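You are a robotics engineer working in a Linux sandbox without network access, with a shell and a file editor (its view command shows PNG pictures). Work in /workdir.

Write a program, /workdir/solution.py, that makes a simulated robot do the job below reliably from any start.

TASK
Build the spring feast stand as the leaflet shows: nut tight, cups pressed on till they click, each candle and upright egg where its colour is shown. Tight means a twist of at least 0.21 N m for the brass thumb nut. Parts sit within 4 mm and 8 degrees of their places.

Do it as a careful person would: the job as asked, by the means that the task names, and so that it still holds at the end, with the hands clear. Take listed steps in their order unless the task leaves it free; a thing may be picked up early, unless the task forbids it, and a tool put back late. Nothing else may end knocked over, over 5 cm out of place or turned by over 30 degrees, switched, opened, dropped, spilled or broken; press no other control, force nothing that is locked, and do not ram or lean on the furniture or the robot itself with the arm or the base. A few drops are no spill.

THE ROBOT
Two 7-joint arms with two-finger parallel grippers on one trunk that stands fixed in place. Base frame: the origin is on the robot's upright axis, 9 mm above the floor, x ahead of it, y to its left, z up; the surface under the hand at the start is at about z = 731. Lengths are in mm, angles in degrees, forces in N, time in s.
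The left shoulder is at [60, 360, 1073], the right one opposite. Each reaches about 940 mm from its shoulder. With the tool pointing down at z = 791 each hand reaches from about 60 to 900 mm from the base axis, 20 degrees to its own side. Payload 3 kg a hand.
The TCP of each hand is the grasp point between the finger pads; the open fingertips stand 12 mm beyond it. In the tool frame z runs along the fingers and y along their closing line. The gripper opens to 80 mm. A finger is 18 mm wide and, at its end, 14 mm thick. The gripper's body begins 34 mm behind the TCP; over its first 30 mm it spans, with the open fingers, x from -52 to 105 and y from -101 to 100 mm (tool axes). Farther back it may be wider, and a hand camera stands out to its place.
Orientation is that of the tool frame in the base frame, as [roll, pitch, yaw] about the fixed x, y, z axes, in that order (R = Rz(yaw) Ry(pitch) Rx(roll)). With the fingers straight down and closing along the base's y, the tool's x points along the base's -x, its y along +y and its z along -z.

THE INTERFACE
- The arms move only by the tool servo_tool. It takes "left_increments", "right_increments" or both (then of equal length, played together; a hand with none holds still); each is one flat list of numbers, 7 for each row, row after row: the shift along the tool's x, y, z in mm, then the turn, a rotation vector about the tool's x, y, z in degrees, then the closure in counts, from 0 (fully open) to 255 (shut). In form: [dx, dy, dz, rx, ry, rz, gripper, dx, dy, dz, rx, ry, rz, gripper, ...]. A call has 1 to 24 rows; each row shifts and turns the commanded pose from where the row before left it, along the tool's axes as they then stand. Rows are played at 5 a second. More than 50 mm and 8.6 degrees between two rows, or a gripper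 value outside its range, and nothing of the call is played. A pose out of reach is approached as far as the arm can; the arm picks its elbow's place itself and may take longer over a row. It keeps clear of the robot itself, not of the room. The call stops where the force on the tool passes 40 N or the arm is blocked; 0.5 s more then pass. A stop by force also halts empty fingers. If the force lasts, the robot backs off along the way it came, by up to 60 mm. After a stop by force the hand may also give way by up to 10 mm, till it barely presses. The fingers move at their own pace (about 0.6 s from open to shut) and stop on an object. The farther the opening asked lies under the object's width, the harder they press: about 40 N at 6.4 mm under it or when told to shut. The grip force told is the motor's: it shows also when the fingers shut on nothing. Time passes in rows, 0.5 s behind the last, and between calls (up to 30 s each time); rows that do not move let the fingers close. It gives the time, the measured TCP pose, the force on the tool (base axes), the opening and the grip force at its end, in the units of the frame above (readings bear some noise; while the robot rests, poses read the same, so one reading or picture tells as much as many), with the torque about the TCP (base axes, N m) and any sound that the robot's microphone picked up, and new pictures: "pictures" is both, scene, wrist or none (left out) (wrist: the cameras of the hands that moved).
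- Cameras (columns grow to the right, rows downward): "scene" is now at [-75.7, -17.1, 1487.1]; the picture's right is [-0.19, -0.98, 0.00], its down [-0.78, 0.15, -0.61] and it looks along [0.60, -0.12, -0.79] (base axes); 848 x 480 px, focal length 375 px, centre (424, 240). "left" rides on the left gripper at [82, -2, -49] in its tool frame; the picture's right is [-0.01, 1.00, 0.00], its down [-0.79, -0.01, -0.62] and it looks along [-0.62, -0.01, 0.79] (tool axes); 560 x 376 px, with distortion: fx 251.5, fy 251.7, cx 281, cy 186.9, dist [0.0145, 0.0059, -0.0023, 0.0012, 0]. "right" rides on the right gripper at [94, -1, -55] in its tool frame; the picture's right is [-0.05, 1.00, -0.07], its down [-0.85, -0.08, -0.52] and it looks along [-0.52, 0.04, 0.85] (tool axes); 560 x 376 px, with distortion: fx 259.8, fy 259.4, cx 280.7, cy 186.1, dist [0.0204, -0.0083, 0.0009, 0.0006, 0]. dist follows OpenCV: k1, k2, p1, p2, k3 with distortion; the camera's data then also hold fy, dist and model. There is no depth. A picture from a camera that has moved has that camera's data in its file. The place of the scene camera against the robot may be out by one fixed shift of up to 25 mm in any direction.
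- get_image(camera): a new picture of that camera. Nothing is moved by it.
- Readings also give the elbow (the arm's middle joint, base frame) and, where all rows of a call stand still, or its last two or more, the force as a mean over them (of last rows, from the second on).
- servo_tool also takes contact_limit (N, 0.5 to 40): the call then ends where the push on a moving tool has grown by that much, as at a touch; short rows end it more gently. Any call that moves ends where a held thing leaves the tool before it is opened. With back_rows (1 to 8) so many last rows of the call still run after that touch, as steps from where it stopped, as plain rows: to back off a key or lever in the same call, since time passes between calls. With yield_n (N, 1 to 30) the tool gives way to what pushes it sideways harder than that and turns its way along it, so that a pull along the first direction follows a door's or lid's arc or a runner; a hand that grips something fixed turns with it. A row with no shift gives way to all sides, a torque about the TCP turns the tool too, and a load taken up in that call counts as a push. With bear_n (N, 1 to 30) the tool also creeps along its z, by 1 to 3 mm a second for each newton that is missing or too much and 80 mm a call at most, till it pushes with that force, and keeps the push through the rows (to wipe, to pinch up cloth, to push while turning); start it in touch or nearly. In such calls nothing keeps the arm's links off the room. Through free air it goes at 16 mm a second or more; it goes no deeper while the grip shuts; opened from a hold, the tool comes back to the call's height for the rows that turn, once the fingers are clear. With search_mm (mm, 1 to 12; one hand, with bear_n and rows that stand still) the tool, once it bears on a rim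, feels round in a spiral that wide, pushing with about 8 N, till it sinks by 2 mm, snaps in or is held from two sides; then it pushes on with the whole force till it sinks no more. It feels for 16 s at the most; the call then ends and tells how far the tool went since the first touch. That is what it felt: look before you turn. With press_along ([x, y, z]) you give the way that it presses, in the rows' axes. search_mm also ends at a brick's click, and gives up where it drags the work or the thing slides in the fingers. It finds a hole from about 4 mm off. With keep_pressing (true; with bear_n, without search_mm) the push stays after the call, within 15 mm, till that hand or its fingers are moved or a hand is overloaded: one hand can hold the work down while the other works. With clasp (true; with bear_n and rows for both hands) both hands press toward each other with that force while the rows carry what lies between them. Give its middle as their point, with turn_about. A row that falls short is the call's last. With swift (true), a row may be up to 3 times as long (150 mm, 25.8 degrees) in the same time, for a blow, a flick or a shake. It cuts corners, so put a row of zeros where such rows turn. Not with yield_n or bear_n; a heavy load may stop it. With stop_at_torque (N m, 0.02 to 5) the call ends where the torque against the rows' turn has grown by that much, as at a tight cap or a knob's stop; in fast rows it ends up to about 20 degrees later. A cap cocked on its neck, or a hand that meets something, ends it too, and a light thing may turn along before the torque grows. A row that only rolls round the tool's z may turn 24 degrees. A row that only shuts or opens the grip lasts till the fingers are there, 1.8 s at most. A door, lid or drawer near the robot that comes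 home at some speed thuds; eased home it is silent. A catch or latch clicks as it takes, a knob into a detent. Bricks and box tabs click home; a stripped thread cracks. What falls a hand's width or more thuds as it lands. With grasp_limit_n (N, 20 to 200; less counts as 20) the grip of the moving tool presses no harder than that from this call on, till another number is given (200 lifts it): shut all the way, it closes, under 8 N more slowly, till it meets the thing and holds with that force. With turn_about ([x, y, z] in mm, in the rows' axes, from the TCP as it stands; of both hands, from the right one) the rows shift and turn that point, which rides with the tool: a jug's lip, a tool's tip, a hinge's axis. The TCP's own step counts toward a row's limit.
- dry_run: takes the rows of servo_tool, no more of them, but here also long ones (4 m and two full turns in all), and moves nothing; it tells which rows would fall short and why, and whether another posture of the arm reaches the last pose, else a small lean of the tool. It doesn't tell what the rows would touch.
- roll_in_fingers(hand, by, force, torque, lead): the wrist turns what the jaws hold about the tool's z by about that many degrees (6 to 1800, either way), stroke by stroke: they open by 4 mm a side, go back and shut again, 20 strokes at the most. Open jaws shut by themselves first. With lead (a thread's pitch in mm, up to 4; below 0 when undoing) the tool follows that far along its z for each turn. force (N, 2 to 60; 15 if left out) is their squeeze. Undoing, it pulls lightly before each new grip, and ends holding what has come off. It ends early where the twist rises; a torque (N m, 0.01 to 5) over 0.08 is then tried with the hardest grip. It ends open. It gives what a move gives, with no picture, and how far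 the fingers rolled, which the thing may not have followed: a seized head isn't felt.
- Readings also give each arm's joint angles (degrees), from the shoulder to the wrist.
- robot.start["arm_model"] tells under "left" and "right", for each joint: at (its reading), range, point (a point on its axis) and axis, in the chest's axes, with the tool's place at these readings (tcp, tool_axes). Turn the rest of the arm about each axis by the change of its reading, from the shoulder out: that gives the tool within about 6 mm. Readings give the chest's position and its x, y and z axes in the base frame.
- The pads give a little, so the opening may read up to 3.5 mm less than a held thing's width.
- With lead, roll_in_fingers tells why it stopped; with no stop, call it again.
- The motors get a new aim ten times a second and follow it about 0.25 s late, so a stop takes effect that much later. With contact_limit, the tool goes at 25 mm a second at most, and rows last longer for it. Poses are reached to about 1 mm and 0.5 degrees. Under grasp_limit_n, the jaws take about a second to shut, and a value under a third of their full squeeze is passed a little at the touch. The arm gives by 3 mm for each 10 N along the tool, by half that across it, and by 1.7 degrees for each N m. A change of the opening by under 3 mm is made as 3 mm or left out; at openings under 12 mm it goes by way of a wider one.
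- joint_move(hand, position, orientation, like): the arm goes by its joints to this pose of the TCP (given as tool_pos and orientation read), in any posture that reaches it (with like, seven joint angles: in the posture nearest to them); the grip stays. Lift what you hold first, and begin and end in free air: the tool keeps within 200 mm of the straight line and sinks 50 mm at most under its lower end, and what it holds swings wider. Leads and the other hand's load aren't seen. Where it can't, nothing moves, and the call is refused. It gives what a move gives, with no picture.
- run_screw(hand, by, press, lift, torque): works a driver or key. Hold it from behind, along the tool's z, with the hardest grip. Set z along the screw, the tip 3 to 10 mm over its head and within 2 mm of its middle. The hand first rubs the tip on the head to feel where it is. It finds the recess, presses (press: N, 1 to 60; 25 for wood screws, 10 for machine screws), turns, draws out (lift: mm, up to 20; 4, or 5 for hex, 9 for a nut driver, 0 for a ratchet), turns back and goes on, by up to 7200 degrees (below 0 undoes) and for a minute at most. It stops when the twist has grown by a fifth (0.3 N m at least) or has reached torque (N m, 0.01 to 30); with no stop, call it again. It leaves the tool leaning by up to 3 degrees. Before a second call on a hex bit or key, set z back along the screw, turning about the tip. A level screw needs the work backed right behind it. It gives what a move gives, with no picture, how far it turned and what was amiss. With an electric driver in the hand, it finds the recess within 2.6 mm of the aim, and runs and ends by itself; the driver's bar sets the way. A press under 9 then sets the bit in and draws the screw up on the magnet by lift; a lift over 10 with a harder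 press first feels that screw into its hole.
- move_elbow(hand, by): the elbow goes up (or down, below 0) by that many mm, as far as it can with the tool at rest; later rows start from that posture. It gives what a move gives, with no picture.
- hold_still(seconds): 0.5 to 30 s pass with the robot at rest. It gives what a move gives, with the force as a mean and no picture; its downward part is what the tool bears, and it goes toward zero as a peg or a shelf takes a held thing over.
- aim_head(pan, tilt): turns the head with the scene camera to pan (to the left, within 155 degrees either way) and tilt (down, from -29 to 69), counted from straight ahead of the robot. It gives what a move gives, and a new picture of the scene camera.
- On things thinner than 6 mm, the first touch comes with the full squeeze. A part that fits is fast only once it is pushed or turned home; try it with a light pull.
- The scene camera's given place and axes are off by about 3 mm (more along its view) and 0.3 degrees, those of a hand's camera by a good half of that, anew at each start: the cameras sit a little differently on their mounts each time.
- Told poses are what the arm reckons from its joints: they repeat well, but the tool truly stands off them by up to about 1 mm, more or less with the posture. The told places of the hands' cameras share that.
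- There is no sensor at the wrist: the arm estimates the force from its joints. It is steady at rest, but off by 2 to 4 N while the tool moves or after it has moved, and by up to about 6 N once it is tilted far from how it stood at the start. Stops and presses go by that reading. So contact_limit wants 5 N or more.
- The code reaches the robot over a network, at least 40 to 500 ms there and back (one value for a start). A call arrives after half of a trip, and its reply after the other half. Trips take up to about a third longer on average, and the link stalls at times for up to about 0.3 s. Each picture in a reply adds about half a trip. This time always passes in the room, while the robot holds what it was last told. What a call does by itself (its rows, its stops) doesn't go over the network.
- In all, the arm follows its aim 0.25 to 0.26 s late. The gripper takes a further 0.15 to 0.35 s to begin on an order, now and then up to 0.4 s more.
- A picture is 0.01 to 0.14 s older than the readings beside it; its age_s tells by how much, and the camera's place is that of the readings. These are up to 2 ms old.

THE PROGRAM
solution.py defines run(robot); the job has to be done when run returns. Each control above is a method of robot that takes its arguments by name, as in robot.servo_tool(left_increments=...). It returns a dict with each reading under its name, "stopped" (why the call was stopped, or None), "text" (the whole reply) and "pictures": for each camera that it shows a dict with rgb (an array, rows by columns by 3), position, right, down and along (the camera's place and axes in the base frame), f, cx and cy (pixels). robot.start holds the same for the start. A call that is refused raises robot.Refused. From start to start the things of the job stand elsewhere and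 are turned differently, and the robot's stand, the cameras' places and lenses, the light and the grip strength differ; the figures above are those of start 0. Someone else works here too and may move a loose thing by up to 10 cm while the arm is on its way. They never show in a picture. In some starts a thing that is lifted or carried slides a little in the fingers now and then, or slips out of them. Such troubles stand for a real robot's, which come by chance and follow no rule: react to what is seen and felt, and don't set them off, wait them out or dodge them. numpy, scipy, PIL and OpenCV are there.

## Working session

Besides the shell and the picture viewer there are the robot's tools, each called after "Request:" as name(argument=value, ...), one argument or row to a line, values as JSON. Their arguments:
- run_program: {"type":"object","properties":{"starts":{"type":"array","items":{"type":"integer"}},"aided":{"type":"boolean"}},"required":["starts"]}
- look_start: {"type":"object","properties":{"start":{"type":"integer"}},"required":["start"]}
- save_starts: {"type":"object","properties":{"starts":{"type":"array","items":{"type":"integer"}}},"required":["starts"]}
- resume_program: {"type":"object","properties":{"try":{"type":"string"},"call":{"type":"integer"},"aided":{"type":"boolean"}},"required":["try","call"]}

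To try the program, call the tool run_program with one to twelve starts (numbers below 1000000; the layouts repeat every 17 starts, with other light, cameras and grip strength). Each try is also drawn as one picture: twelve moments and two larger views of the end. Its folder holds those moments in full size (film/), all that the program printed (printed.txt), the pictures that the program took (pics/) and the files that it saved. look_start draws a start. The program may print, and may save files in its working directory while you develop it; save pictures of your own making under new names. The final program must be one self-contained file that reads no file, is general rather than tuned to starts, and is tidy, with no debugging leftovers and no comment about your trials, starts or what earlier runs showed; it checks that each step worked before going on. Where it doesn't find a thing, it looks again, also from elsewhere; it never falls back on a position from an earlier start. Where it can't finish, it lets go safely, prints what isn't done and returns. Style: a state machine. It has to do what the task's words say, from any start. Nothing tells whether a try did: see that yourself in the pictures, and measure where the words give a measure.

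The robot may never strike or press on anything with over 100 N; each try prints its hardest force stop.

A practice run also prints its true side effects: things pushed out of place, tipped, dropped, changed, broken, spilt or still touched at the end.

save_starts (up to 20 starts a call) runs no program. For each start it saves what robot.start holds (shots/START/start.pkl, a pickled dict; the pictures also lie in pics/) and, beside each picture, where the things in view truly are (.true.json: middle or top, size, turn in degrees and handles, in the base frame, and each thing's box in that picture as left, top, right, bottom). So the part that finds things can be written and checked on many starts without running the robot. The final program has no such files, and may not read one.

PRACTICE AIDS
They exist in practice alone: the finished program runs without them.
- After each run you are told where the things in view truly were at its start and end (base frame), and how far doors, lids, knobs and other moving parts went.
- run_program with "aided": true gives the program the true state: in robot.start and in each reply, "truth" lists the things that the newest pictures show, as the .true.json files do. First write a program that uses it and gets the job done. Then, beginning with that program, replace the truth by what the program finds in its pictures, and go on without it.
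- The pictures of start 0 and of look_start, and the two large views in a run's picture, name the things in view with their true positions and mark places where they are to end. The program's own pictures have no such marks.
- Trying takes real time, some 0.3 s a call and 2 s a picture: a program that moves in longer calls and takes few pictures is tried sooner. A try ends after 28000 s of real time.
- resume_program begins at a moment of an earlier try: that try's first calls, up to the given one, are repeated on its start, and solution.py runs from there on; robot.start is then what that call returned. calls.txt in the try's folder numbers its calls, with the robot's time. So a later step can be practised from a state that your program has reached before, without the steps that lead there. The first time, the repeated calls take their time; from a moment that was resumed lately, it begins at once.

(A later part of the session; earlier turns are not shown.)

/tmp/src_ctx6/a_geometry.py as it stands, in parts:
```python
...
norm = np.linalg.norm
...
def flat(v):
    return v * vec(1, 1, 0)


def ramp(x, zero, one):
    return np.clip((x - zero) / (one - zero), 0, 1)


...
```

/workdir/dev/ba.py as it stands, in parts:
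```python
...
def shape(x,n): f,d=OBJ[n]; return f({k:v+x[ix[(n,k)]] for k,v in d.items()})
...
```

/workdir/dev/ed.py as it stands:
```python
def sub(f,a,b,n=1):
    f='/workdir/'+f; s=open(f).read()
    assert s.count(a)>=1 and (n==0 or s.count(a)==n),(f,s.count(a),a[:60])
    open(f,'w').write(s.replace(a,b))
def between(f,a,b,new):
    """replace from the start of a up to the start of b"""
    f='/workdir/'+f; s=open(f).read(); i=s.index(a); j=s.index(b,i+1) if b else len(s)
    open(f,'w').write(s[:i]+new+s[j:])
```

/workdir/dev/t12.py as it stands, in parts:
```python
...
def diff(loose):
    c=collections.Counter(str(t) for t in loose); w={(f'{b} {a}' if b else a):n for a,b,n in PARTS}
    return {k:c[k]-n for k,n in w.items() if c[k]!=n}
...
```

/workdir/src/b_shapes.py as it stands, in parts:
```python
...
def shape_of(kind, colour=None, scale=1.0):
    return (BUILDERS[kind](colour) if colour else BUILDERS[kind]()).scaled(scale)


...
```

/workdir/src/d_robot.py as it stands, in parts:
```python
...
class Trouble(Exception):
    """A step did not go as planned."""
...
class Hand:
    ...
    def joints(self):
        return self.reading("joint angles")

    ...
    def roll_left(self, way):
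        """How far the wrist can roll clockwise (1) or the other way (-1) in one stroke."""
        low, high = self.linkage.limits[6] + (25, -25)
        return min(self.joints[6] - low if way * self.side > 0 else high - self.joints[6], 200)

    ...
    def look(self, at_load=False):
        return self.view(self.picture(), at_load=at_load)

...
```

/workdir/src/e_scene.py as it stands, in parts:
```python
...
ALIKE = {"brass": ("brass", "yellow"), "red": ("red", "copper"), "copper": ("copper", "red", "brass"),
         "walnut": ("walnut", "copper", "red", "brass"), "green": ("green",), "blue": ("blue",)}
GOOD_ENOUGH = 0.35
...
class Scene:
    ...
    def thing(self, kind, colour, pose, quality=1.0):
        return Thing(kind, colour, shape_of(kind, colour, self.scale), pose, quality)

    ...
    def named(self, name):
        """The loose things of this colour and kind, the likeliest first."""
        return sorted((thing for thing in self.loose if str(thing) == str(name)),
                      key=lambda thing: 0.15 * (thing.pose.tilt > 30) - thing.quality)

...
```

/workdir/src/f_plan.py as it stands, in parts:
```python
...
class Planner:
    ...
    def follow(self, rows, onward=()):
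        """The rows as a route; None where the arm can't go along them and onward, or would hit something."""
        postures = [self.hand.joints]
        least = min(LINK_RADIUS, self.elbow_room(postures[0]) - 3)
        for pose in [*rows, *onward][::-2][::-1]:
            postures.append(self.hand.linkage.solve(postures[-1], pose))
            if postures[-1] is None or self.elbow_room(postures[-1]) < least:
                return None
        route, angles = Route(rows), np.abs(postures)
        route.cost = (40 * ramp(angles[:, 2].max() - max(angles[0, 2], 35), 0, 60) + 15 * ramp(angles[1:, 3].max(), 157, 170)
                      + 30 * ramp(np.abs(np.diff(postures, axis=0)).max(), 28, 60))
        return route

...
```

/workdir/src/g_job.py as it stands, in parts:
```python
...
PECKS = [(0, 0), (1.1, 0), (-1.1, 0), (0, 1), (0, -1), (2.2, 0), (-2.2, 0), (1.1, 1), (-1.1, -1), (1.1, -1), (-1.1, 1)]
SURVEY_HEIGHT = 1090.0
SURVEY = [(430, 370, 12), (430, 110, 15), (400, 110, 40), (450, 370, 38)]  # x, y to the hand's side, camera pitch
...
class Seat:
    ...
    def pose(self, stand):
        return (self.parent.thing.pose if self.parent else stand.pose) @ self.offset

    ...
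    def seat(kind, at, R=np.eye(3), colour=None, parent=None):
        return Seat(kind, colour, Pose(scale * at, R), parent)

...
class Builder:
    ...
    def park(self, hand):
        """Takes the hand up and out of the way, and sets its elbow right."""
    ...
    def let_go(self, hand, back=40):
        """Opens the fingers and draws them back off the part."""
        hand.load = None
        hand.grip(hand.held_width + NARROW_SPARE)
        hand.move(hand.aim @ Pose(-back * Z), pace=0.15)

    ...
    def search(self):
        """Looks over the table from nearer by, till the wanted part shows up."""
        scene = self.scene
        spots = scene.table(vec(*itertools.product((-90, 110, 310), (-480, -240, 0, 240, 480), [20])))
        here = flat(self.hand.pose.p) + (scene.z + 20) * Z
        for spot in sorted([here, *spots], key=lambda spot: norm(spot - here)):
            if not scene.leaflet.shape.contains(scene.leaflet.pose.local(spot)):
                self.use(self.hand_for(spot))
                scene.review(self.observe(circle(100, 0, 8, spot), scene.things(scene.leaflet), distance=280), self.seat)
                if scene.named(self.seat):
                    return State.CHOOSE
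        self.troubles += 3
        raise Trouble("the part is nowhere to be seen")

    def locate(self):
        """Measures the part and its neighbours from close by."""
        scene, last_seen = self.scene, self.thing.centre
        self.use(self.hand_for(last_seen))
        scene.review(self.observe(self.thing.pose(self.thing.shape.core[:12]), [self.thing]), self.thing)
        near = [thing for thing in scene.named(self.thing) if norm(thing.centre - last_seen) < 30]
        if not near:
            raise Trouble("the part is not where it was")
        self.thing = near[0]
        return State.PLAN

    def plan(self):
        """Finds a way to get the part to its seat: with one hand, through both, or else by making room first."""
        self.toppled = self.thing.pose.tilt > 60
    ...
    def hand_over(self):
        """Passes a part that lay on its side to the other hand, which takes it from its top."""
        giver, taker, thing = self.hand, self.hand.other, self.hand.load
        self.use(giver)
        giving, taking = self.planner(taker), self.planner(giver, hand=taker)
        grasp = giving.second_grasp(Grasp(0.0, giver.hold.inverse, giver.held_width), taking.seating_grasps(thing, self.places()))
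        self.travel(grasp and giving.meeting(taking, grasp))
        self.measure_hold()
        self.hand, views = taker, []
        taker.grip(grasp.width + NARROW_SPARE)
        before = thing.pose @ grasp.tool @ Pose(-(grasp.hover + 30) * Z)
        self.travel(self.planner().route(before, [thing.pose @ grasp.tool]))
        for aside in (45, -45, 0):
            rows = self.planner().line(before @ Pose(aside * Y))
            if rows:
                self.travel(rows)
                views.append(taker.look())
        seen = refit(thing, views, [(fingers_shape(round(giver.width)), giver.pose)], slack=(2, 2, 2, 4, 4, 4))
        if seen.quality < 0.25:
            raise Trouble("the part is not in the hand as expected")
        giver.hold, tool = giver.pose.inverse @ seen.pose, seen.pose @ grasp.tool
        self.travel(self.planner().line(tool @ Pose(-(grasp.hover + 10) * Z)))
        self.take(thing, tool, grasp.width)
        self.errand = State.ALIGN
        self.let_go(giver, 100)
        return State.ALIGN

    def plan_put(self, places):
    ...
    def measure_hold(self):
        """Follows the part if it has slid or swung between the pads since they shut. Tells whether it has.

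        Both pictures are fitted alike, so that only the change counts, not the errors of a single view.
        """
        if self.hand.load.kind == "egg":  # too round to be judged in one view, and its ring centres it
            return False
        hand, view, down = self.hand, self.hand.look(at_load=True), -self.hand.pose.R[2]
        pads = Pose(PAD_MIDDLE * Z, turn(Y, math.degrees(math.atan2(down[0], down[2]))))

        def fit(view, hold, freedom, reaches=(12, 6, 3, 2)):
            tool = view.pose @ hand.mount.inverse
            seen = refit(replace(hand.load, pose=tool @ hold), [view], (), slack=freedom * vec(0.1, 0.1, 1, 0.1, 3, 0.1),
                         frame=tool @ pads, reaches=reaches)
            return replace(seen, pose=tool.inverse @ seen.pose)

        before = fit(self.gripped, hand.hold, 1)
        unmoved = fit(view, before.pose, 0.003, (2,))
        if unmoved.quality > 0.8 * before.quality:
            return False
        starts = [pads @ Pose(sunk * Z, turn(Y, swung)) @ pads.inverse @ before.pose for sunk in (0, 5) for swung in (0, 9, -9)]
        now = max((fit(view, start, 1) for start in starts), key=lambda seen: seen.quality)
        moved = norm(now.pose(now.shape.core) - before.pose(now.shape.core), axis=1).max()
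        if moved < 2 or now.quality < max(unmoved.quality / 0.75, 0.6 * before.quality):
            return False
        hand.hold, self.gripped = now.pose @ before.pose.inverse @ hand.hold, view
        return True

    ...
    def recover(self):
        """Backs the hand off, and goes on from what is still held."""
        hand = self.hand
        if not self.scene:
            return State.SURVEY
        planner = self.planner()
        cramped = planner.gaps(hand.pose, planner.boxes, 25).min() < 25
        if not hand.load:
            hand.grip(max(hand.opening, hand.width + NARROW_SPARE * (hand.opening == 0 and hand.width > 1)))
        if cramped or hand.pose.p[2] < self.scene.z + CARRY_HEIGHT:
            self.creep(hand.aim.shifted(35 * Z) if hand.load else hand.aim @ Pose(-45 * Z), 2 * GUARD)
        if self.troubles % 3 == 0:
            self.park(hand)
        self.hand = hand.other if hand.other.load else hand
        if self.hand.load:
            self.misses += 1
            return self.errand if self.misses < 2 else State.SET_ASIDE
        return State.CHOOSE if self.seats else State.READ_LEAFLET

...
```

```bash
cd /workdir && cat > /tmp/e1.py <<'EOF'
exec(open('/workdir/dev/ed.py').read())
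G='src/g_job.py'
between(G,'PECKS = ','SURVEY_HEIGHT =','''PECKS = sorted(itertools.product((0, 1.8, -1.8), np.linspace(-2.4, 2.4, 9)), key=lambda xy: math.hypot(0.7 * xy[0], xy[1]))[:19]
''')
sub(G,'''        giver.hold, tool = giver.pose.inverse @ seen.pose, seen.pose @ grasp.tool
''','''        thing.pose, giver.hold, tool = seen.pose, giver.pose.inverse @ seen.pose, seen.pose @ grasp.tool
''')
sub(G,'''        self.let_go(giver, 100)
''','''        self.let_go(giver, 100)
        self.gripped = taker.look(at_load=True)
''')
sub(G,'''        if unmoved.quality > 0.8 * before.quality:''','''        if unmoved.quality > 0.8 * before.quality or before.quality < GOOD_ENOUGH:''')
sub(G,'''        here = flat(self.hand.pose.p) + (scene.z + 20) * Z
        for spot in sorted([here, *spots], key=lambda spot: norm(spot - here)):
''','''        here = flat(self.hand.pose.p) + (scene.z + 20) * Z
        colours = {alike for colour in shape_of(self.seat.kind, self.seat.colour).colours for alike in ALIKE.get(colour, ["brass"])}
        open_seats = [str(seat) for seat in self.seats if not seat.thing]
        mistaken = [thing.centre for thing in scene.loose
                    if thing in scene.named(thing)[open_seats.count(str(thing)):] and colours & set(thing.shape.colours)]
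        for spot in mistaken + sorted([here, *spots], key=lambda spot: norm(spot - here)):
''')
sub(G,'''"""Looks over the table from nearer by, till the wanted part shows up."""''','''"""Looks over the table from nearer by till the wanted part shows up, first where it may have been mistaken."""''')
sub(G,'''        if not near:
            raise Trouble("the part is not where it was")
        self.thing = near[0]
''','''        if not near:
            raise Trouble("the part is not where it was")
        self.thing = near[0]
        if self.thing.quality < 0.48 - 0.02 * self.troubles:
            scene.loose.remove(self.thing)
            raise Trouble("the part can't be made out")
''')
sub(G,'''        if self.troubles % 3 == 0:
            self.park(hand)''','''        if self.troubles % 3 == 0 or min(hand.roll_left(1), hand.roll_left(-1)) < -12:
            self.park(hand)''')
sub('src/f_plan.py','''                      + 30 * ramp(np.abs(np.diff(postures, axis=0)).max(), 28, 60))''','''                      + 30 * ramp(np.abs(np.diff(postures, axis=0)).max(), 28, 60)
                      + 30 * ramp(min(joints[5] for joints in postures[1:]), 18, 0))''')
EOF
python3 /tmp/e1.py; ./mk ""
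```

```text
(no output)
```

Request:
run_program(
  starts=[52,53,56,37,38,40,41,44],
  aided=true,
)

```text
start 52: the program ran to its end; ended at 1798 s after 734 calls; force stops 0; side effects: none; picture: runs/030_start52/film.png
truly, at the start (base frame, mm): copper feast stand middle [475.0, 21.0, 796.0], turned -100.0 degrees; walnut hub block middle [395.0, 315.0, 752.0], turned 70.0 degrees; copper top dish middle [381.0, 420.0, 756.0], turned -121.0 degrees; ribboned wheat pot middle [632.0, 127.0, 761.0], turned -176.0 degrees; brass candle arm middle [718.0, 237.0, 748.0], turned 172.0 degrees; red feast candle middle [546.0, -380.0, 783.0], turned 81.0 degrees; red wooden egg middle [490.0, -485.0, 759.0], turned 120.0 degrees; brass candle arm middle [798.0, 312.0, 748.0], turned 161.0 degrees; blue feast candle middle [538.0, -241.0, 783.0], turned -26.0 degrees; blue wooden egg middle [467.0, -282.0, 769.0], turned -35.0 degrees; brass candle arm middle [498.0, 505.0, 749.0], turned 93.0 degrees; green feast candle middle [541.0, -280.0, 783.0], turned 118.0 degrees; green wooden egg middle [504.0, -190.0, 767.0], turned -53.0 degrees; brass candle arm middle [315.0, 349.0, 748.0], turned 100.0 degrees; yellow feast candle middle [536.0, -441.0, 783.0], turned 33.0 degrees; yellow wooden egg middle [459.0, -346.0, 769.0], turned 87.0 degrees
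truly, at the end (base frame, mm): copper feast stand middle [474.0, 19.0, 796.0], turned -100.0 degrees; ribboned wheat pot middle [648.0, -1.0, 760.0], turned 180.0 degrees; red feast candle middle [546.0, -380.0, 783.0], turned 81.0 degrees; red wooden egg middle [541.0, 65.0, 766.0], turned -152.0 degrees; blue feast candle middle [538.0, -241.0, 783.0], turned -26.0 degrees; brass candle arm middle [529.0, 9.0, 832.0], turned -10.0 degrees; green feast candle middle [541.0, -280.0, 783.0], turned 118.0 degrees; yellow feast candle middle [536.0, -441.0, 783.0], turned 33.0 degrees; yellow wooden egg middle [521.0, -48.0, 766.0], turned 46.0 degrees; brass candle cup middle [564.0, 3.0, 856.0], turned -97.0 degrees; candle board middle [449.0, -313.0, 748.0], turned -97.0 degrees; brass parts board middle [469.0, 342.0, 748.0], turned -90.0 degrees
Not done: pot, blue candle, green candle

start 53: the program ran to its end; ended at 1259 s after 678 calls; force stops 1, the hardest at 40 N; side effects: none; picture: runs/030_start53/film.png
truly, at the start (base frame, mm): copper feast stand middle [519.0, -10.0, 795.0], turned -90.0 degrees; walnut hub block middle [417.0, 282.0, 749.0], turned -161.0 degrees; copper top dish middle [446.0, 374.0, 753.0], turned 61.0 degrees; ribboned wheat pot middle [799.0, 404.0, 758.0], turned -86.0 degrees; brass candle arm middle [644.0, 215.0, 753.0], turned 22.0 degrees; red feast candle middle [568.0, -370.0, 781.0], turned -32.0 degrees; red wooden egg middle [637.0, -487.0, 756.0], turned -126.0 degrees; brass candle arm middle [488.0, 222.0, 753.0], turned -39.0 degrees; blue feast candle middle [581.0, -300.0, 781.0], turned -168.0 degrees; blue wooden egg middle [510.0, -277.0, 767.0], turned 132.0 degrees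; brass candle arm middle [614.0, 477.0, 744.0], turned 1.0 degrees; green feast candle middle [600.0, -415.0, 781.0], turned 44.0 degrees; green wooden egg middle [497.0, -342.0, 767.0], turned 172.0 degrees; brass candle arm middle [531.0, 185.0, 753.0], turned 171.0 degrees; yellow feast candle middle [615.0, -230.0, 781.0], turned -90.0 degrees; yellow wooden egg middle [472.0, -219.0, 765.0], turned -143.0 degrees
truly, at the end (base frame, mm): copper feast stand middle [520.0, -8.0, 795.0], turned -90.0 degrees; walnut hub block middle [520.0, -8.0, 824.0], turned -91.0 degrees; copper top dish middle [519.0, -8.0, 847.0], turned 32.0 degrees; ribboned wheat pot middle [519.0, -7.0, 891.0], turned 78.0 degrees; brass candle arm middle [578.0, -9.0, 832.0], turned -1.0 degrees; red feast candle middle [519.0, -103.0, 896.0], turned -16.0 degrees; red wooden egg middle [580.0, 51.0, 763.0], turned -99.0 degrees; brass candle arm middle [462.0, -7.0, 832.0], turned 179.0 degrees; blue feast candle middle [616.0, -9.0, 895.0], turned -146.0 degrees; blue wooden egg middle [460.0, 52.0, 763.0], turned 175.0 degrees; green wooden egg middle [460.0, -68.0, 763.0], turned -169.0 degrees; brass candle arm middle [521.0, 50.0, 832.0], turned 89.0 degrees; yellow feast candle middle [424.0, -7.0, 896.0], turned -73.0 degrees; yellow wooden egg middle [579.0, -68.0, 763.0], turned -152.0 degrees; brass candle cup middle [425.0, -7.0, 859.0], turned 98.0 degrees; brass candle cup middle [522.0, 87.0, 857.0], turned -137.0 degrees
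The feast stand is built.

start 56: the program ran to its end; ended at 492 s after 174 calls; force stops 0; side effects: none; picture: runs/030_start56/film.png
truly, at the start (base frame, mm): copper feast stand middle [535.0, 106.0, 808.0], turned -90.0 degrees; walnut hub block middle [504.0, 418.0, 761.0], turned -89.0 degrees; copper top dish middle [498.0, 536.0, 765.0], turned 174.0 degrees; ribboned wheat pot middle [849.0, 528.0, 770.0], turned -106.0 degrees; brass candle arm middle [625.0, 335.0, 765.0], turned -47.0 degrees; red feast candle middle [589.0, -145.0, 793.0], turned 7.0 degrees; red wooden egg middle [368.0, -359.0, 768.0], turned 14.0 degrees; brass candle arm middle [685.0, 337.0, 765.0], turned -44.0 degrees; yellow feast candle middle [596.0, -232.0, 793.0], turned -154.0 degrees; yellow wooden egg middle [514.0, -148.0, 779.0], turned -97.0 degrees; brass candle arm middle [422.0, 560.0, 756.0], turned 79.0 degrees; green feast candle middle [610.0, -283.0, 793.0], turned 16.0 degrees; green wooden egg middle [390.0, -273.0, 777.0], turned 120.0 degrees; brass candle arm middle [390.0, 428.0, 756.0], turned 100.0 degrees; blue feast candle middle [615.0, -54.0, 793.0], turned -14.0 degrees; blue wooden egg middle [515.0, -216.0, 779.0], turned -104.0 degrees
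truly, at the end (base frame, mm): copper feast stand middle [475.0, 118.0, 808.0], turned -90.0 degrees; walnut hub block middle [504.0, 418.0, 761.0], turned -89.0 degrees; copper top dish middle [498.0, 536.0, 765.0], turned 174.0 degrees; ribboned wheat pot middle [849.0, 528.0, 770.0], turned -106.0 degrees; brass candle arm middle [625.0, 335.0, 765.0], turned -47.0 degrees; red feast candle middle [589.0, -145.0, 793.0], turned 7.0 degrees; red wooden egg middle [536.0, 179.0, 775.0], turned -41.0 degrees; brass candle arm middle [685.0, 337.0, 765.0], turned -44.0 degrees; yellow feast candle middle [596.0, -232.0, 793.0], turned -154.0 degrees; yellow wooden egg middle [415.0, 179.0, 775.0], turned -63.0 degrees; brass candle arm middle [422.0, 560.0, 756.0], turned 79.0 degrees; green feast candle middle [610.0, -283.0, 793.0], turned 17.0 degrees; green wooden egg middle [483.0, -313.0, 777.0], turned 127.0 degrees; brass candle arm middle [390.0, 428.0, 756.0], turned 100.0 degrees; blue feast candle middle [615.0, -54.0, 793.0], turned -14.0 degrees; blue wooden egg middle [515.0, -216.0, 779.0], turned -104.0 degrees
Not done: green egg, blue egg, hub, arm,

start 37: the program ran to its end; ended at 1559 s after 796 calls; force stops 0; side effects: none; picture: runs/030_start37/film.png
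truly, at the start (base frame, mm): copper feast stand middle [470.0, -133.0, 798.0], turned -107.0 degrees; walnut hub block middle [429.0, 153.0, 753.0], turned -158.0 degrees; copper top dish middle [471.0, 271.0, 757.0], turned 96.0 degrees; ribboned wheat pot middle [427.0, 55.0, 786.0], turned 79.0 degrees; brass candle arm middle [733.0, 247.0, 748.0], turned 35.0 degrees; red feast candle middle [575.0, -409.0, 785.0], turned -95.0 degrees; red wooden egg middle [305.0, -443.0, 760.0], turned -35.0 degrees; brass candle arm middle [491.0, 129.0, 757.0], turned -68.0 degrees; blue feast candle middle [594.0, -369.0, 785.0], turned 149.0 degrees; blue wooden egg middle [304.0, -234.0, 760.0], turned 156.0 degrees; brass candle arm middle [610.0, 279.0, 757.0], turned -122.0 degrees; green feast candle middle [563.0, -564.0, 785.0], turned 108.0 degrees; green wooden egg middle [493.0, -419.0, 771.0], turned 71.0 degrees; brass candle arm middle [543.0, 27.0, 748.0], turned 15.0 degrees; yellow feast candle middle [562.0, -480.0, 785.0], turned 129.0 degrees; yellow wooden egg middle [482.0, -484.0, 771.0], turned 55.0 degrees
truly, at the end (base frame, mm): copper feast stand middle [472.0, -131.0, 798.0], turned -110.0 degrees; walnut hub block middle [472.0, -132.0, 827.0], turned 161.0 degrees; copper top dish middle [472.0, -131.0, 850.0], turned 63.0 degrees; ribboned wheat pot middle [473.0, -131.0, 893.0], turned 76.0 degrees; brass candle arm middle [453.0, -186.0, 835.0], turned -109.0 degrees; red feast candle middle [440.0, -221.0, 897.0], turned -80.0 degrees; red wooden egg middle [547.0, -96.0, 767.0], turned -45.0 degrees; brass candle arm middle [526.0, -150.0, 835.0], turned -19.0 degrees; blue feast candle middle [562.0, -163.0, 897.0], turned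 141.0 degrees; blue wooden egg middle [436.0, -56.0, 767.0], turned -157.0 degrees; brass candle arm middle [491.0, -78.0, 835.0], turned 71.0 degrees; green feast candle middle [503.0, -42.0, 897.0], turned 144.0 degrees; green wooden egg middle [396.0, -167.0, 767.0], turned 119.0 degrees; brass candle arm middle [418.0, -113.0, 835.0], turned 161.0 degrees; yellow feast candle middle [382.0, -100.0, 897.0], turned 160.0 degrees; yellow wooden egg middle [507.0, -207.0, 767.0], turned 28.0 degrees
The feast stand is built.

start 38: the program ran to its end; ended at 1928 s after 873 calls; force stops 0; side effects: none; picture: runs/030_start38/film.png
truly, at the start (base frame, mm): copper feast stand middle [577.0, -88.0, 799.0], turned -82.0 degrees; walnut hub block middle [476.0, 154.0, 753.0], turned -157.0 degrees; copper top dish middle [462.0, 257.0, 757.0], turned 126.0 degrees; ribboned wheat pot middle [443.0, 383.0, 777.0], turned 20.0 degrees; brass candle arm middle [567.0, 275.0, 757.0], turned 46.0 degrees; red feast candle middle [627.0, -389.0, 785.0], turned -14.0 degrees; red wooden egg middle [575.0, -562.0, 760.0], turned -104.0 degrees; brass candle arm middle [540.0, 97.0, 756.0], turned 84.0 degrees; blue feast candle middle [625.0, -512.0, 785.0], turned 159.0 degrees; blue wooden egg middle [476.0, -609.0, 760.0], turned 67.0 degrees; brass candle arm middle [607.0, 408.0, 748.0], turned 50.0 degrees; green feast candle middle [647.0, -305.0, 785.0], turned 141.0 degrees; green wooden egg middle [557.0, -438.0, 771.0], turned -112.0 degrees; brass candle arm middle [605.0, 228.0, 757.0], turned -15.0 degrees; yellow feast candle middle [653.0, -456.0, 785.0], turned 2.0 degrees; yellow wooden egg middle [556.0, -372.0, 770.0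], turned -29.0 degrees
truly, at the end (base frame, mm): copper feast stand middle [579.0, -84.0, 799.0], turned -85.0 degrees; walnut hub block middle [579.0, -85.0, 827.0], turned -85.0 degrees; copper top dish middle [580.0, -85.0, 850.0], turned 102.0 degrees; ribboned wheat pot middle [579.0, -83.0, 893.0], turned -8.0 degrees; brass candle arm middle [574.0, -28.0, 835.0], turned 95.0 degrees; red feast candle middle [588.0, -179.0, 898.0], turned -1.0 degrees; red wooden egg middle [633.0, -20.0, 767.0], turned 3.0 degrees; brass candle arm middle [522.0, -90.0, 835.0], turned -175.0 degrees; blue feast candle middle [674.0, -76.0, 898.0], turned 177.0 degrees; blue wooden egg middle [515.0, -31.0, 767.0], turned 61.0 degrees; brass candle arm middle [636.0, -79.0, 835.0], turned 5.0 degrees; green feast candle middle [570.0, 10.0, 898.0], turned 158.0 degrees; green wooden egg middle [528.0, -146.0, 767.0], turned -159.0 degrees; brass candle arm middle [585.0, -142.0, 835.0], turned -85.0 degrees; yellow feast candle middle [485.0, -94.0, 898.0], turned 44.0 degrees; yellow wooden egg middle [644.0, -138.0, 767.0], turned -41.0 degrees
Not done: green egg

start 40: the program ran to its end; ended at 1285 s after 686 calls; force stops 0; side effects: none; picture: runs/030_start40/film.png
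truly, at the start (base frame, mm): copper feast stand middle [490.0, -96.0, 808.0], turned -101.0 degrees; walnut hub block middle [382.0, 211.0, 765.0], turned 160.0 degrees; copper top dish middle [363.0, 309.0, 768.0], turned 108.0 degrees; ribboned wheat pot middle [290.0, 95.0, 788.0], turned 79.0 degrees; brass candle arm middle [492.0, 423.0, 760.0], turned 6.0 degrees; red feast candle middle [622.0, -346.0, 795.0], turned 127.0 degrees; red wooden egg middle [516.0, -348.0, 781.0], turned -80.0 degrees; brass candle arm middle [500.0, 180.0, 768.0], turned 44.0 degrees; blue feast candle middle [595.0, -274.0, 795.0], turned -143.0 degrees; blue wooden egg middle [612.0, -549.0, 771.0], turned 113.0 degrees; brass candle arm middle [657.0, 282.0, 760.0], turned -84.0 degrees; green feast candle middle [579.0, -468.0, 795.0], turned -173.0 degrees; green wooden egg middle [513.0, -411.0, 781.0], turned 28.0 degrees; brass candle arm middle [312.0, -93.0, 760.0], turned -36.0 degrees; yellow feast candle middle [592.0, -399.0, 795.0], turned 45.0 degrees; yellow wooden egg middle [448.0, -406.0, 779.0], turned -61.0 degrees
truly, at the end (base frame, mm): copper feast stand middle [491.0, -96.0, 808.0], turned -101.0 degrees; copper top dish middle [491.0, -97.0, 857.0], turned 136.0 degrees; ribboned wheat pot middle [492.0, -96.0, 898.0], turned 78.0 degrees; brass candle arm middle [545.0, -107.0, 843.0], turned -11.0 degrees; red feast candle middle [474.0, -186.0, 902.0], turned 134.0 degrees; red wooden egg middle [557.0, -52.0, 778.0], turned -112.0 degrees; brass candle arm middle [481.0, -150.0, 842.0], turned -101.0 degrees; blue wooden egg middle [447.0, -30.0, 778.0], turned 113.0 degrees; brass candle arm middle [438.0, -86.0, 842.0], turned 169.0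 degrees; green feast candle middle [510.0, -7.0, 902.0], turned -143.0 degrees; green wooden egg middle [425.0, -141.0, 778.0], turned 36.0 degrees; brass candle arm middle [502.0, -43.0, 842.0], turned 79.0 degrees; yellow feast candle middle [402.0, -79.0, 902.0], turned 65.0 degrees; yellow wooden egg middle [536.0, -162.0, 778.0], turned -80.0 degrees; brass candle cup middle [509.0, -9.0, 867.0], turned 172.0 degrees; brass candle cup middle [578.0, -113.0, 868.0], turned 106.0 degrees
The feast stand is built.

start 41: the program ran to its end; ended at 1675 s after 704 calls; force stops 0; side effects: none; picture: runs/030_start41/film.png
truly, at the start (base frame, mm): copper feast stand middle [424.0, 58.0, 812.0], turned -90.0 degrees; walnut hub block middle [332.0, 337.0, 768.0], turned -35.0 degrees; copper top dish middle [338.0, 434.0, 771.0], turned 34.0 degrees; ribboned wheat pot middle [251.0, 102.0, 791.0], turned -144.0 degrees; brass candle arm middle [738.0, 419.0, 763.0], turned -99.0 degrees; red feast candle middle [532.0, -335.0, 799.0], turned 163.0 degrees; red wooden egg middle [623.0, -269.0, 774.0], turned -152.0 degrees; brass candle arm middle [588.0, 272.0, 763.0], turned 68.0 degrees; blue feast candle middle [537.0, -166.0, 799.0], turned 151.0 degrees; blue wooden egg middle [357.0, -347.0, 783.0], turned 128.0 degrees; brass candle arm middle [285.0, 253.0, 771.0], turned -159.0 degrees; green feast candle middle [534.0, -219.0, 799.0], turned -42.0 degrees; green wooden egg middle [462.0, -277.0, 785.0], turned -13.0 degrees; yellow feast candle middle [545.0, -293.0, 799.0], turned 132.0 degrees; yellow wooden egg middle [460.0, -213.0, 785.0], turned 137.0 degrees; brass thumb nut middle [275.0, 190.0, 756.0], turned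 48.0 degrees
truly, at the end (base frame, mm): copper feast stand middle [494.0, 63.0, 812.0], turned -91.0 degrees; copper top dish middle [494.0, 63.0, 863.0], turned 29.0 degrees; ribboned wheat pot middle [494.0, 63.0, 905.0], turned -137.0 degrees; brass candle arm middle [493.0, 7.0, 848.0], turned -91.0 degrees; red feast candle middle [492.0, -30.0, 909.0], turned -174.0 degrees; red wooden egg middle [552.0, 120.0, 781.0], turned 46.0 degrees; blue feast candle middle [587.0, 62.0, 909.0], turned 130.0 degrees; blue wooden egg middle [437.0, 122.0, 781.0], turned -126.0 degrees; brass candle arm middle [495.0, 119.0, 848.0], turned 89.0 degrees; green feast candle middle [495.0, 157.0, 909.0], turned -22.0 degrees; green wooden egg middle [435.0, 6.0, 781.0], turned 2.0 degrees; brass candle arm middle [438.0, 64.0, 848.0], turned 179.0 degrees; yellow feast candle middle [400.0, 64.0, 909.0], turned 130.0 degrees; yellow wooden egg middle [551.0, 5.0, 781.0], turned 132.0 degrees; brass candle cup middle [586.0, 62.0, 873.0], turned -139.0 degrees; brass candle cup middle [492.0, -29.0, 873.0], turned -92.0 degrees
The feast stand is built.

start 44: the program ran to its end; ended at 1839 s after 917 calls; force stops 0; side effects: none; picture: runs/030_start44/film.png
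truly, at the start (base frame, mm): copper feast stand middle [495.0, 27.0, 796.0], turned -76.0 degrees; walnut hub block middle [386.0, 295.0, 750.0], turned 118.0 degrees; ribboned wheat pot middle [534.0, 385.0, 784.0], turned -13.0 degrees; brass candle arm middle [652.0, 469.0, 745.0], turned 112.0 degrees; red feast candle middle [630.0, -376.0, 782.0], turned 25.0 degrees; red wooden egg middle [531.0, -341.0, 768.0], turned -57.0 degrees; brass candle arm middle [673.0, 163.0, 745.0], turned -91.0 degrees; blue feast candle middle [593.0, -198.0, 782.0], turned -116.0 degrees; blue wooden egg middle [317.0, -38.0, 757.0], turned -14.0 degrees; brass candle arm middle [732.0, 384.0, 745.0], turned 173.0 degrees; green feast candle middle [596.0, -260.0, 782.0], turned 147.0 degrees; green wooden egg middle [435.0, -327.0, 766.0], turned 146.0 degrees; brass candle arm middle [451.0, 212.0, 754.0], turned 172.0 degrees; yellow feast candle middle [602.0, -342.0, 782.0], turned -7.0 degrees; yellow wooden egg middle [525.0, -275.0, 768.0], turned -149.0 degrees; brass thumb nut middle [301.0, 271.0, 738.0], turned 138.0 degrees
truly, at the end (base frame, mm): copper feast stand middle [500.0, 27.0, 796.0], turned -77.0 degrees; copper top dish middle [500.0, 26.0, 848.0], turned 164.0 degrees; ribboned wheat pot middle [500.0, 27.0, 892.0], turned -42.0 degrees; brass candle arm middle [443.0, 14.0, 833.0], turned -167.0 degrees; red feast candle middle [520.0, -66.0, 897.0], turned 50.0 degrees; red wooden egg middle [545.0, 99.0, 764.0], turned -78.0 degrees; brass candle arm middle [556.0, 39.0, 833.0], turned 13.0 degrees; blue feast candle middle [593.0, 47.0, 896.0], turned -125.0 degrees; blue wooden egg middle [428.0, 72.0, 764.0], turned -39.0 degrees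; brass candle arm middle [486.0, 83.0, 833.0], turned 103.0 degrees; green feast candle middle [478.0, 121.0, 896.0], turned 111.0 degrees; green wooden egg middle [454.0, -45.0, 764.0], turned 163.0 degrees; brass candle arm middle [512.0, -30.0, 833.0], turned -77.0 degrees; yellow feast candle middle [405.0, 5.0, 896.0], turned 42.0 degrees; yellow wooden egg middle [571.0, -18.0, 764.0], turned -138.0 degrees; brass candle cup middle [520.0, -65.0, 860.0], turned 179.0 degrees
The feast stand is built.
```

```bash
cd /workdir; cat dev/sum.sh; dev/sum.sh 030 14
```

```text
#!/bin/bash
# dev/sum.sh RUN : troubles per start
cd /workdir; for r in runs/$1_*; do n=${r##*start}; echo "== $n L$((n%17)) calls $(wc -l < $r/calls.txt) jm $(grep -c ' joint ' $r/log.txt) post $(grep -c '^  posture' $r/log.txt) slid $(grep -c SLID $r/log.txt) $(grep -o '^SET_ASIDE\|^PUSH\|^HAND_OVER' $r/log.txt | sort | uniq -c | tr -s ' \n' ' ') $(grep '^  twist' $r/log.txt | tail -1) $(grep -o "'heard': '[^']*'" $r/log.txt | grep -v snap | sort | uniq -c | tr -s ' \n' ' ')"; grep '^!!\|Error' $r/log.txt | grep -v 'aim_head\|is built' | cut -c4-90 | uniq -c | head -${2:-10} | sed 's/^ *//'; done
== 37 L3 calls 796 jm 2 post 0 slid 1  3 SET_ASIDE    twist top 864.00 over seat -0.35  
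1 insert (dish): the part does not go into its seat
1 locate (nut): the part can't be made out
1 pick (yellow candle): the yellow candle slipped out of the fingers
1 The green egg sits askew, and is set anew.
1 plan (green egg): there is no room to take the part
== 38 L4 calls 872 jm 1 post 0 slid 0  1 SET_ASIDE    twist top 864.30 over seat -1.51  
1 pick (red egg): the part is not where it was
1 locate (red egg): the part is not where it was
1 The red egg sits askew, and is set anew.
2 The yellow candle sits askew, and is set anew.
3 The green egg sits askew, and is set anew.
1 plan (green egg): there is no room to take the part
1 The green egg sits askew, and is set anew.
1 plan (green egg): there is no room to take the part
1 The green egg sits askew, and is set anew.
1 plan (green egg): there is no room to take the part
1 The green egg sits askew, and is set anew.
1 plan (green egg): there is no room to take the part
1 The green egg sits askew, and is set anew.
1 plan (green egg): there is no room to take the part
== 40 L6 calls 686 jm 0 post 0 slid 0  1 SET_ASIDE    twist top 870.50 over seat -0.18  
1 pick (cup): the fingers missed the part
== 41 L7 calls 703 jm 1 post 0 slid 0  1 PUSH 1 SET_ASIDE    twist top 877.00 over seat -1.27  
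1 align (red egg): the stand is not where it was
== 44 L10 calls 916 jm 0 post 0 slid 3  2 HAND_OVER 3 SET_ASIDE    twist top 862.50 over seat -0.53   2 'heard': 'thud' 
1 insert (hub): the part does not go into its seat
1 locate (nut): the part can't be made out
1 locate (nut): the part is not where it was
1 align (nut): the nut slipped out of the fingers
1 locate (nut): the part is not where it was
1 align (cup): the cup slipped out of the fingers
1 hand_over (cup): no free way for the hand
== 52 L1 calls 734 jm 3 post 0 slid 0  10 PUSH 2 SET_ASIDE    twist top 860.10 over seat -0.54  
3 locate (pot): the part can't be made out
1 Not done: pot, blue candle, green candle, yellow candle, red candle
== 53 L2 calls 678 jm 2 post 0 slid 0  1 HAND_OVER 2 SET_ASIDE    twist top 861.60 over seat -0.06  
1 pick (cup): the part is not where it was
1 locate (cup): the part is not where it was
== 56 L5 calls 173 jm 1 post 1 slid 0  10 SET_ASIDE   
1 align (red egg): the stand is not where it was
6 insert (green egg): no free way for the hand
7 set_aside (green egg): there is no room to put the part down
1 Not done: green egg, blue egg, hub, arm, arm, arm, arm, dish, nut, cup, cup, cup, cup, 
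```

```bash
cd /workdir && sed -n '/^CHOOSE green egg/,$p' runs/030_start56/log.txt | head -3; grep -n "LOCATE green egg" runs/030_start56/log.txt | head -1; sed -n '/^LOCATE green egg/,$p' runs/030_start56/log.txt | grep -v pic | cut -c1-125 | head -64; grep -E "sight (green|red) egg|sight yellow candle" runs/030_start38/log.txt | cut -c1-150;  grep -E "sight green egg" runs/030_start37/log.txt | cut -c1-150
```

```text
CHOOSE green egg #114 t600
LOCATE green egg #114 t600
   #115 r servo 9 (732.6 -356.7 880.1) F(2 0 -1) M 0.25 w 48.0 j3 -22 j7 -70 
141:LOCATE green egg #91 t510
LOCATE green egg #91 t510
   #92 r servo 13 (434.9 -221.5 888.5) F(0 0 -0) M -0.02 w 48.5 j3 -24 j7 23 
   #94 r servo 5 (436.1 -331.4 888.5) F(1 1 1) M 0.23 w 48.5 j3 -36 j7 13 
PLAN green egg #95 t531
  = green egg (389.6 -273.1 778.1) tilt 0.0 q 0.66 err(-0.4 -0.1 1.1) tilt 0/0 dyaw 0 | ALIGN cost 36 lean 12 spin 10
PICK green egg #95 t536
   #96 r servo 1 (436.1 -330.9 888.5) F(1 1 1) M 0.26 w 56.4 j3 -36 j7 13 
   #97 r servo 6 (401.2 -270.2 829.7) F(0 1 1) M 0.09 w 56.4 j3 -31 j7 -0 
  fit17 r26 [98] d (-0.1 -1.2 -0.0) rot (-0.0 -0.3 -0.0) sup 0.79 len 297
   #99 r servo 21 contac=9.0 (390.9 -272.5 778.8) F(-1 0 0) M 0.17 w 56.4 j3 -24 j7 -9 
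   #100 r servo 1 grasp_=35 (390.7 -272.4 779.0) F(-1 1 1) M 0.16 w 38.6 j3 -24 j7 -10 
   #102 r servo 8 (390.9 -272.0 828.5) F(0 -1 -2) M 0.32 w 38.6 j3 -31 j7 1 
ALIGN green egg #102 t555
   #103 r servo 13 (463.5 35.7 912.4) F(0 0 -1) M -0.01 w 38.2 j3 -17 j7 -32 
   #105 r servo 6 (364.1 87.3 906.1) F(1 1 -1) M 0.19 w 38.2 j3 -13 j7 -8 
  hold green egg ref 101 q prior err(1.7 -0.4 0.0) tilt 12/11 dyaw 0
  fit18 r137 [104, 106] d (0.1 -2.5 -0.0) rot (0.0 0.0 -0.2) sup 0.67 len 1875
INSERT green egg #106 t569
!! insert (green egg): no free way for the hand
RECOVER green egg #106 t569
ALIGN green egg #106 t570
   #107 r servo 6 (370.5 139.1 893.9) F(1 -0 -1) M 0.15 w 38.2 j3 -12 j7 -21 
   #109 r servo 6 (464.6 33.5 912.1) F(1 -0 -1) M -0.04 w 38.2 j3 -16 j7 -33 
  hold green egg ref 101 q prior err(0.8 -0.5 -0.1) tilt 0/7 dyaw 0
  fit19 r137 [108, 110] d (0.0 0.8 -0.0) rot (0.0 0.0 0.0) sup 0.62 len 2514
INSERT green egg #110 t583
!! insert (green egg): no free way for the hand
RECOVER green egg #110 t583
SET_ASIDE green egg #110 t583
  hold green egg ref 101 q prior err(0.8 -0.5 -0.1) tilt 0/7 dyaw 0
   #111 r servo 18 (755.7 -422.4 799.0) F(-0 1 0) M 0.03 w 38.2 j3 -23 j7 -85 
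   #112 r servo 15 contac=6.5 (755.8 -422.4 769.3) F(1 1 0) M 0.26 w 38.2 j3 -21 j7 -85 {'stopped': 'stopped in row 15 (right
   #113 r servo 1 (755.8 -422.4 769.2) F(1 1 0) M 0.25 w 48.0 j3 -21 j7 -85 
   #114 r servo 6 (757.1 -413.9 808.4) F(1 -1 -1) M 0.16 w 48.0 j3 -22 j7 -84 
CHOOSE green egg #114 t600
LOCATE green egg #114 t600
   #115 r servo 9 (732.6 -356.7 880.1) F(2 0 -1) M 0.25 w 48.0 j3 -22 j7 -70 
   #117 r servo 9 (758.0 -419.6 888.2) F(-0 1 -0) M 0.23 w 48.0 j3 -7 j7 -115 
PLAN green egg #118 t611
  = green egg (757.4 -425.0 767.9) tilt 0.0 q 0.66 err(-0.6 0.0 -0.1) tilt 0/0 dyaw -0 | ALIGN cost 16 lean 0 spin -4
PICK green egg #118 t612
   #119 r servo 1 (758.1 -419.5 888.3) F(-0 1 -1) M 0.24 w 56.2 j3 -7 j7 -115 
   #120 r servo 18 (757.0 -425.8 821.6) F(1 -0 1) M 0.24 w 56.2 j3 -30 j7 -18 
  fit20 r26 [121] d (-0.0 0.6 0.0) rot (-0.2 -0.4 0.4) sup 0.88 len 354
   #122 r servo 22 contac=9.0 (756.8 -425.2 768.9) F(0 1 0) M 0.17 w 56.2 j3 -28 j7 -18 
   #123 r servo 1 grasp_=35 (757.0 -425.0 768.3) F(0 -0 -0) M 0.07 w 38.2 j3 -28 j7 -18 
   #125 r servo 8 (757.3 -425.3 817.9) F(0 1 -1) M 0.22 w 38.2 j3 -29 j7 -17 
ALIGN green egg #125 t629
   #126 r servo 17 (458.8 31.0 906.0) F(1 -0 -1) M 0.21 w 38.2 j3 -17 j7 -20 
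   #128 r servo 5 (385.9 125.8 906.7) F(0 -0 -1) M 0.12 w 38.2 j3 -15 j7 -10 
  hold green egg ref 124 q prior err(0.8 -0.5 -0.3) tilt 0/0 dyaw 0
  fit21 r137 [127, 129] d (0.2 -0.3 -0.0) rot (0.0 0.0 0.0) sup 0.59 len 2682
INSERT green egg #129 t645
!! insert (green egg): no free way for the hand
RECOVER green egg #129 t646
   #130 r servo 24 contac=18.0 (386.9 125.5 967.1) F(1 0 -2) M 0.24 w 38.2 j3 -15 j7 -8 
   #131 r servo 24 contac=18.0 (386.6 125.6 1027.1) F(-1 -0 -1) M 0.19 w 38.2 j3 -15 j7 -6 
   #132 r servo 24 contac=18.0 (387.3 124.7 1086.9) F(1 0 -2) M 0.29 w 38.2 j3 -14 j7 -6 
   #133 r servo 13 contac=18.0 (386.9 125.2 1119.3) F(0 0 -1) M 0.12 w 38.2 j3 -14 j7 -5 
   #134 r joint 0 (480.5 -313.4 1077.3) F(0 2 -1) M 0.32 w 38.2 j3 3 j7 5 
ALIGN green egg #134 t675
   #135 r servo 12 (412.9 58.9 905.2) F(1 1 -0) M 0.15 w 38.2 j3 23 j7 -16 
   #137 r servo 12 (462.8 81.7 913.3) F(-0 -0 -0) M 0.22 w 38.2 j3 35 j7 -86 
  hold green egg ref 124 q prior err(1.0 -0.0 -0.4) tilt 20/20 dyaw -0
  sight red egg fit7 False q0.73 off (-12.8 11.7 11.8) ideal (-12.8 11.7 11.8) tilt 52.6 err(-0.1 3.0 2.5) tilt 53/52 dyaw -0
  sight red egg fit9 False q0.73 off (-13.0 11.6 11.3) ideal (-13.0 11.6 11.3) tilt 52.3 err(-0.5 2.6 2.1) tilt 52/52 dyaw 0
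  sight red egg fit14 True q0.81 off (1.0 -1.2 0.0) ideal (1.0 -1.2 0.0) tilt 3.1 err(-1.3 2.5 0.8) tilt 3/3 dyaw 0
  sight green egg fit23 False q0.75 off (0.2 -2.0 0.2) ideal (0.2 -2.0 0.2) tilt 7.6 err(-0.4 1.7 0.7) tilt 8/4 dyaw 0
  sight green egg fit25 True q0.76 off (2.3 2.2 0.2) ideal (2.3 2.2 0.2) tilt 4.0 err(-0.1 2.6 0.9) tilt 4/4 dyaw 0
  sight yellow candle fit103 False q0.88 off (-0.0 -0.2 -0.0) ideal (1.9 -1.4 -4.0) tilt 6.3 err(-0.9 1.4 -0.7) tilt 6/7 dyaw -0
  sight yellow candle fit105 False q0.90 off (0.3 -0.4 0.7) ideal (1.6 -1.2 -3.3) tilt 7.4 err(-1.0 1.4 -0.1) tilt 7/7 dyaw 0
  sight yellow candle fit110 False q0.84 off (-0.0 -0.0 0.0) ideal (1.8 -1.2 -3.9) tilt 6.3 err(-0.3 0.4 -0.6) tilt 6/7 dyaw 0
  sight yellow candle fit112 False q0.78 off (0.3 -0.6 0.2) ideal (1.4 -0.8 -3.7) tilt 6.8 err(0.4 0.2 -0.4) tilt 7/7 dyaw 0
  sight yellow candle fit117 True q0.85 off (-0.0 0.2 0.0) ideal (1.9 -0.2 -3.7) tilt 2.3 err(-0.5 0.6 -0.2) tilt 2/2 dyaw -0
  sight red egg fit124 False q0.81 off (1.2 -5.1 2.5) ideal (1.2 -5.1 2.5) tilt 9.5 err(1.1 -1.9 2.9) tilt 9/1 dyaw 0
  sight green egg fit126 False q0.79 off (3.0 4.7 2.4) ideal (3.0 4.7 2.4) tilt 8.8 err(0.3 1.3 2.9) tilt 9/3 dyaw 0
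  sight yellow candle fit131 True q0.82 off (-0.2 -0.9 0.4) ideal (1.9 0.9 -3.3) tilt 2.4 err(-0.4 -0.3 0.2) tilt 2/2 dyaw 0
  sight red egg fit134 True q0.79 off (0.8 -1.8 0.1) ideal (0.8 -1.8 0.1) tilt 4.4 err(1.4 -2.8 0.8) tilt 4/1 dyaw 0
  sight green egg fit136 True q0.00 off (2.3 2.2 0.2) ideal (2.3 2.2 0.2) tilt 4.0 err(2.3 -2.1 0.9) tilt 4/3 dyaw -0
  sight green egg fit138 False q0.73 off (0.2 5.7 1.4) ideal (0.2 5.7 1.4) tilt 8.0 err(-1.0 1.9 2.0) tilt 8/3 dyaw -0
  sight green egg fit142 False q0.42 off (-2.7 -1.9 0.3) ideal (-2.7 -1.9 0.3) tilt 9.8 err(-0.7 3.2 -0.3) tilt 10/10 dyaw -0
  sight green egg fit144 False q0.65 off (-0.3 5.8 1.2) ideal (-0.3 5.8 1.2) tilt 9.1 err(-0.5 3.6 0.6) tilt 9/10 dyaw -0
  sight green egg fit148 False q0.79 off (-5.3 -7.2 4.8) ideal (-5.3 -7.2 4.8) tilt 27.2 err(-1.4 2.8 2.8) tilt 27/25 dyaw -0
  sight green egg fit150 False q0.69 off (-5.1 -4.3 3.5) ideal (-5.1 -4.3 3.5) tilt 22.4 err(-2.1 1.0 2.3) tilt 22/25 dyaw 0
  sight green egg fit152 False q0.89 off (-4.6 -5.9 4.0) ideal (-4.6 -5.9 4.0) tilt 25.1 err(-0.2 0.7 2.3) tilt 25/25 dyaw -0
  sight green egg fit154 False q0.80 off (-3.8 -3.7 2.9) ideal (-3.8 -3.7 2.9) tilt 21.7 err(-1.2 2.0 1.8) tilt 22/25 dyaw 0
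  sight green egg fit156 False q0.84 off (-3.4 -4.4 3.0) ideal (-3.4 -4.4 3.0) tilt 22.5 err(0.0 1.1 1.8) tilt 23/25 dyaw 0
  sight green egg fit158 False q0.73 off (-4.2 -4.1 2.3) ideal (-4.2 -4.1 2.3) tilt 23.4 err(-1.6 2.1 0.9) tilt 23/25 dyaw -0
  sight green egg fit160 False q0.91 off (-4.4 -4.1 2.3) ideal (-4.4 -4.1 2.3) tilt 23.6 err(-1.5 -3.9 0.9) tilt 24/25 dyaw 0
  sight green egg fit162 False q0.83 off (-5.4 -4.8 3.3) ideal (-5.4 -4.8 3.3) tilt 24.7 err(-1.3 0.1 1.8) tilt 25/25 dyaw 0
  sight green egg fit164 False q0.90 off (-5.6 -4.9 3.4) ideal (-5.6 -4.9 3.4) tilt 25.0 err(-1.6 0.2 1.7) tilt 25/25 dyaw 0
  sight green egg fit166 False q0.86 off (-6.2 -4.4 3.2) ideal (-6.2 -4.4 3.2) tilt 24.9 err(-1.3 0.8 1.5) tilt 25/25 dyaw -0
  sight green egg fit168 False q0.87 off (-5.6 -4.8 3.1) ideal (-5.6 -4.8 3.1) tilt 24.8 err(-0.9 1.0 1.5) tilt 25/25 dyaw -0
  sight green egg fit170 False q0.79 off (-5.1 -5.0 2.7) ideal (-5.1 -5.0 2.7) tilt 24.9 err(-1.8 1.6 1.1) tilt 25/25 dyaw -0
  sight green egg fit172 False q0.90 off (-5.3 -4.9 2.7) ideal (-5.3 -4.9 2.7) tilt 25.0 err(-2.0 -4.7 1.1) tilt 25/25 dyaw -0
  sight green egg fit174 False q0.84 off (-4.4 -3.8 1.8) ideal (-4.4 -3.8 1.8) tilt 23.7 err(-1.0 2.5 0.4) tilt 24/25 dyaw -0
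  sight green egg fit14 True q0.75 off (-0.1 -0.7 0.4) ideal (-0.1 -0.7 0.4) tilt 0.7 err(-0.4 -0.2 0.5) tilt 1/1 dyaw 0
  sight green egg fit107 False q0.83 off (-3.2 2.3 3.4) ideal (-3.2 2.3 3.4) tilt 10.4 err(0.1 -0.3 3.0) tilt 10/1 dyaw 0
  sight green egg fit119 True q0.00 off (-0.1 -0.7 0.4) ideal (-0.1 -0.7 0.4) tilt 0.7 err(0.4 -0.0 0.5) tilt 1/1 dyaw -0
  sight green egg fit121 False q0.81 off (3.0 3.3 1.0) ideal (3.0 3.3 1.0) tilt 9.0 err(1.1 -0.1 0.7) tilt 9/1 dyaw 0
  sight green egg fit123 False q0.69 off (2.5 3.1 0.9) ideal (2.5 3.1 0.9) tilt 7.7 err(1.6 0.1 0.8) tilt 8/1 dyaw 0
  sight green egg fit125 True q0.78 off (0.4 1.7 0.4) ideal (0.4 1.7 0.4) tilt 4.1 err(0.3 -0.1 0.4) tilt 4/1 dyaw 0
```

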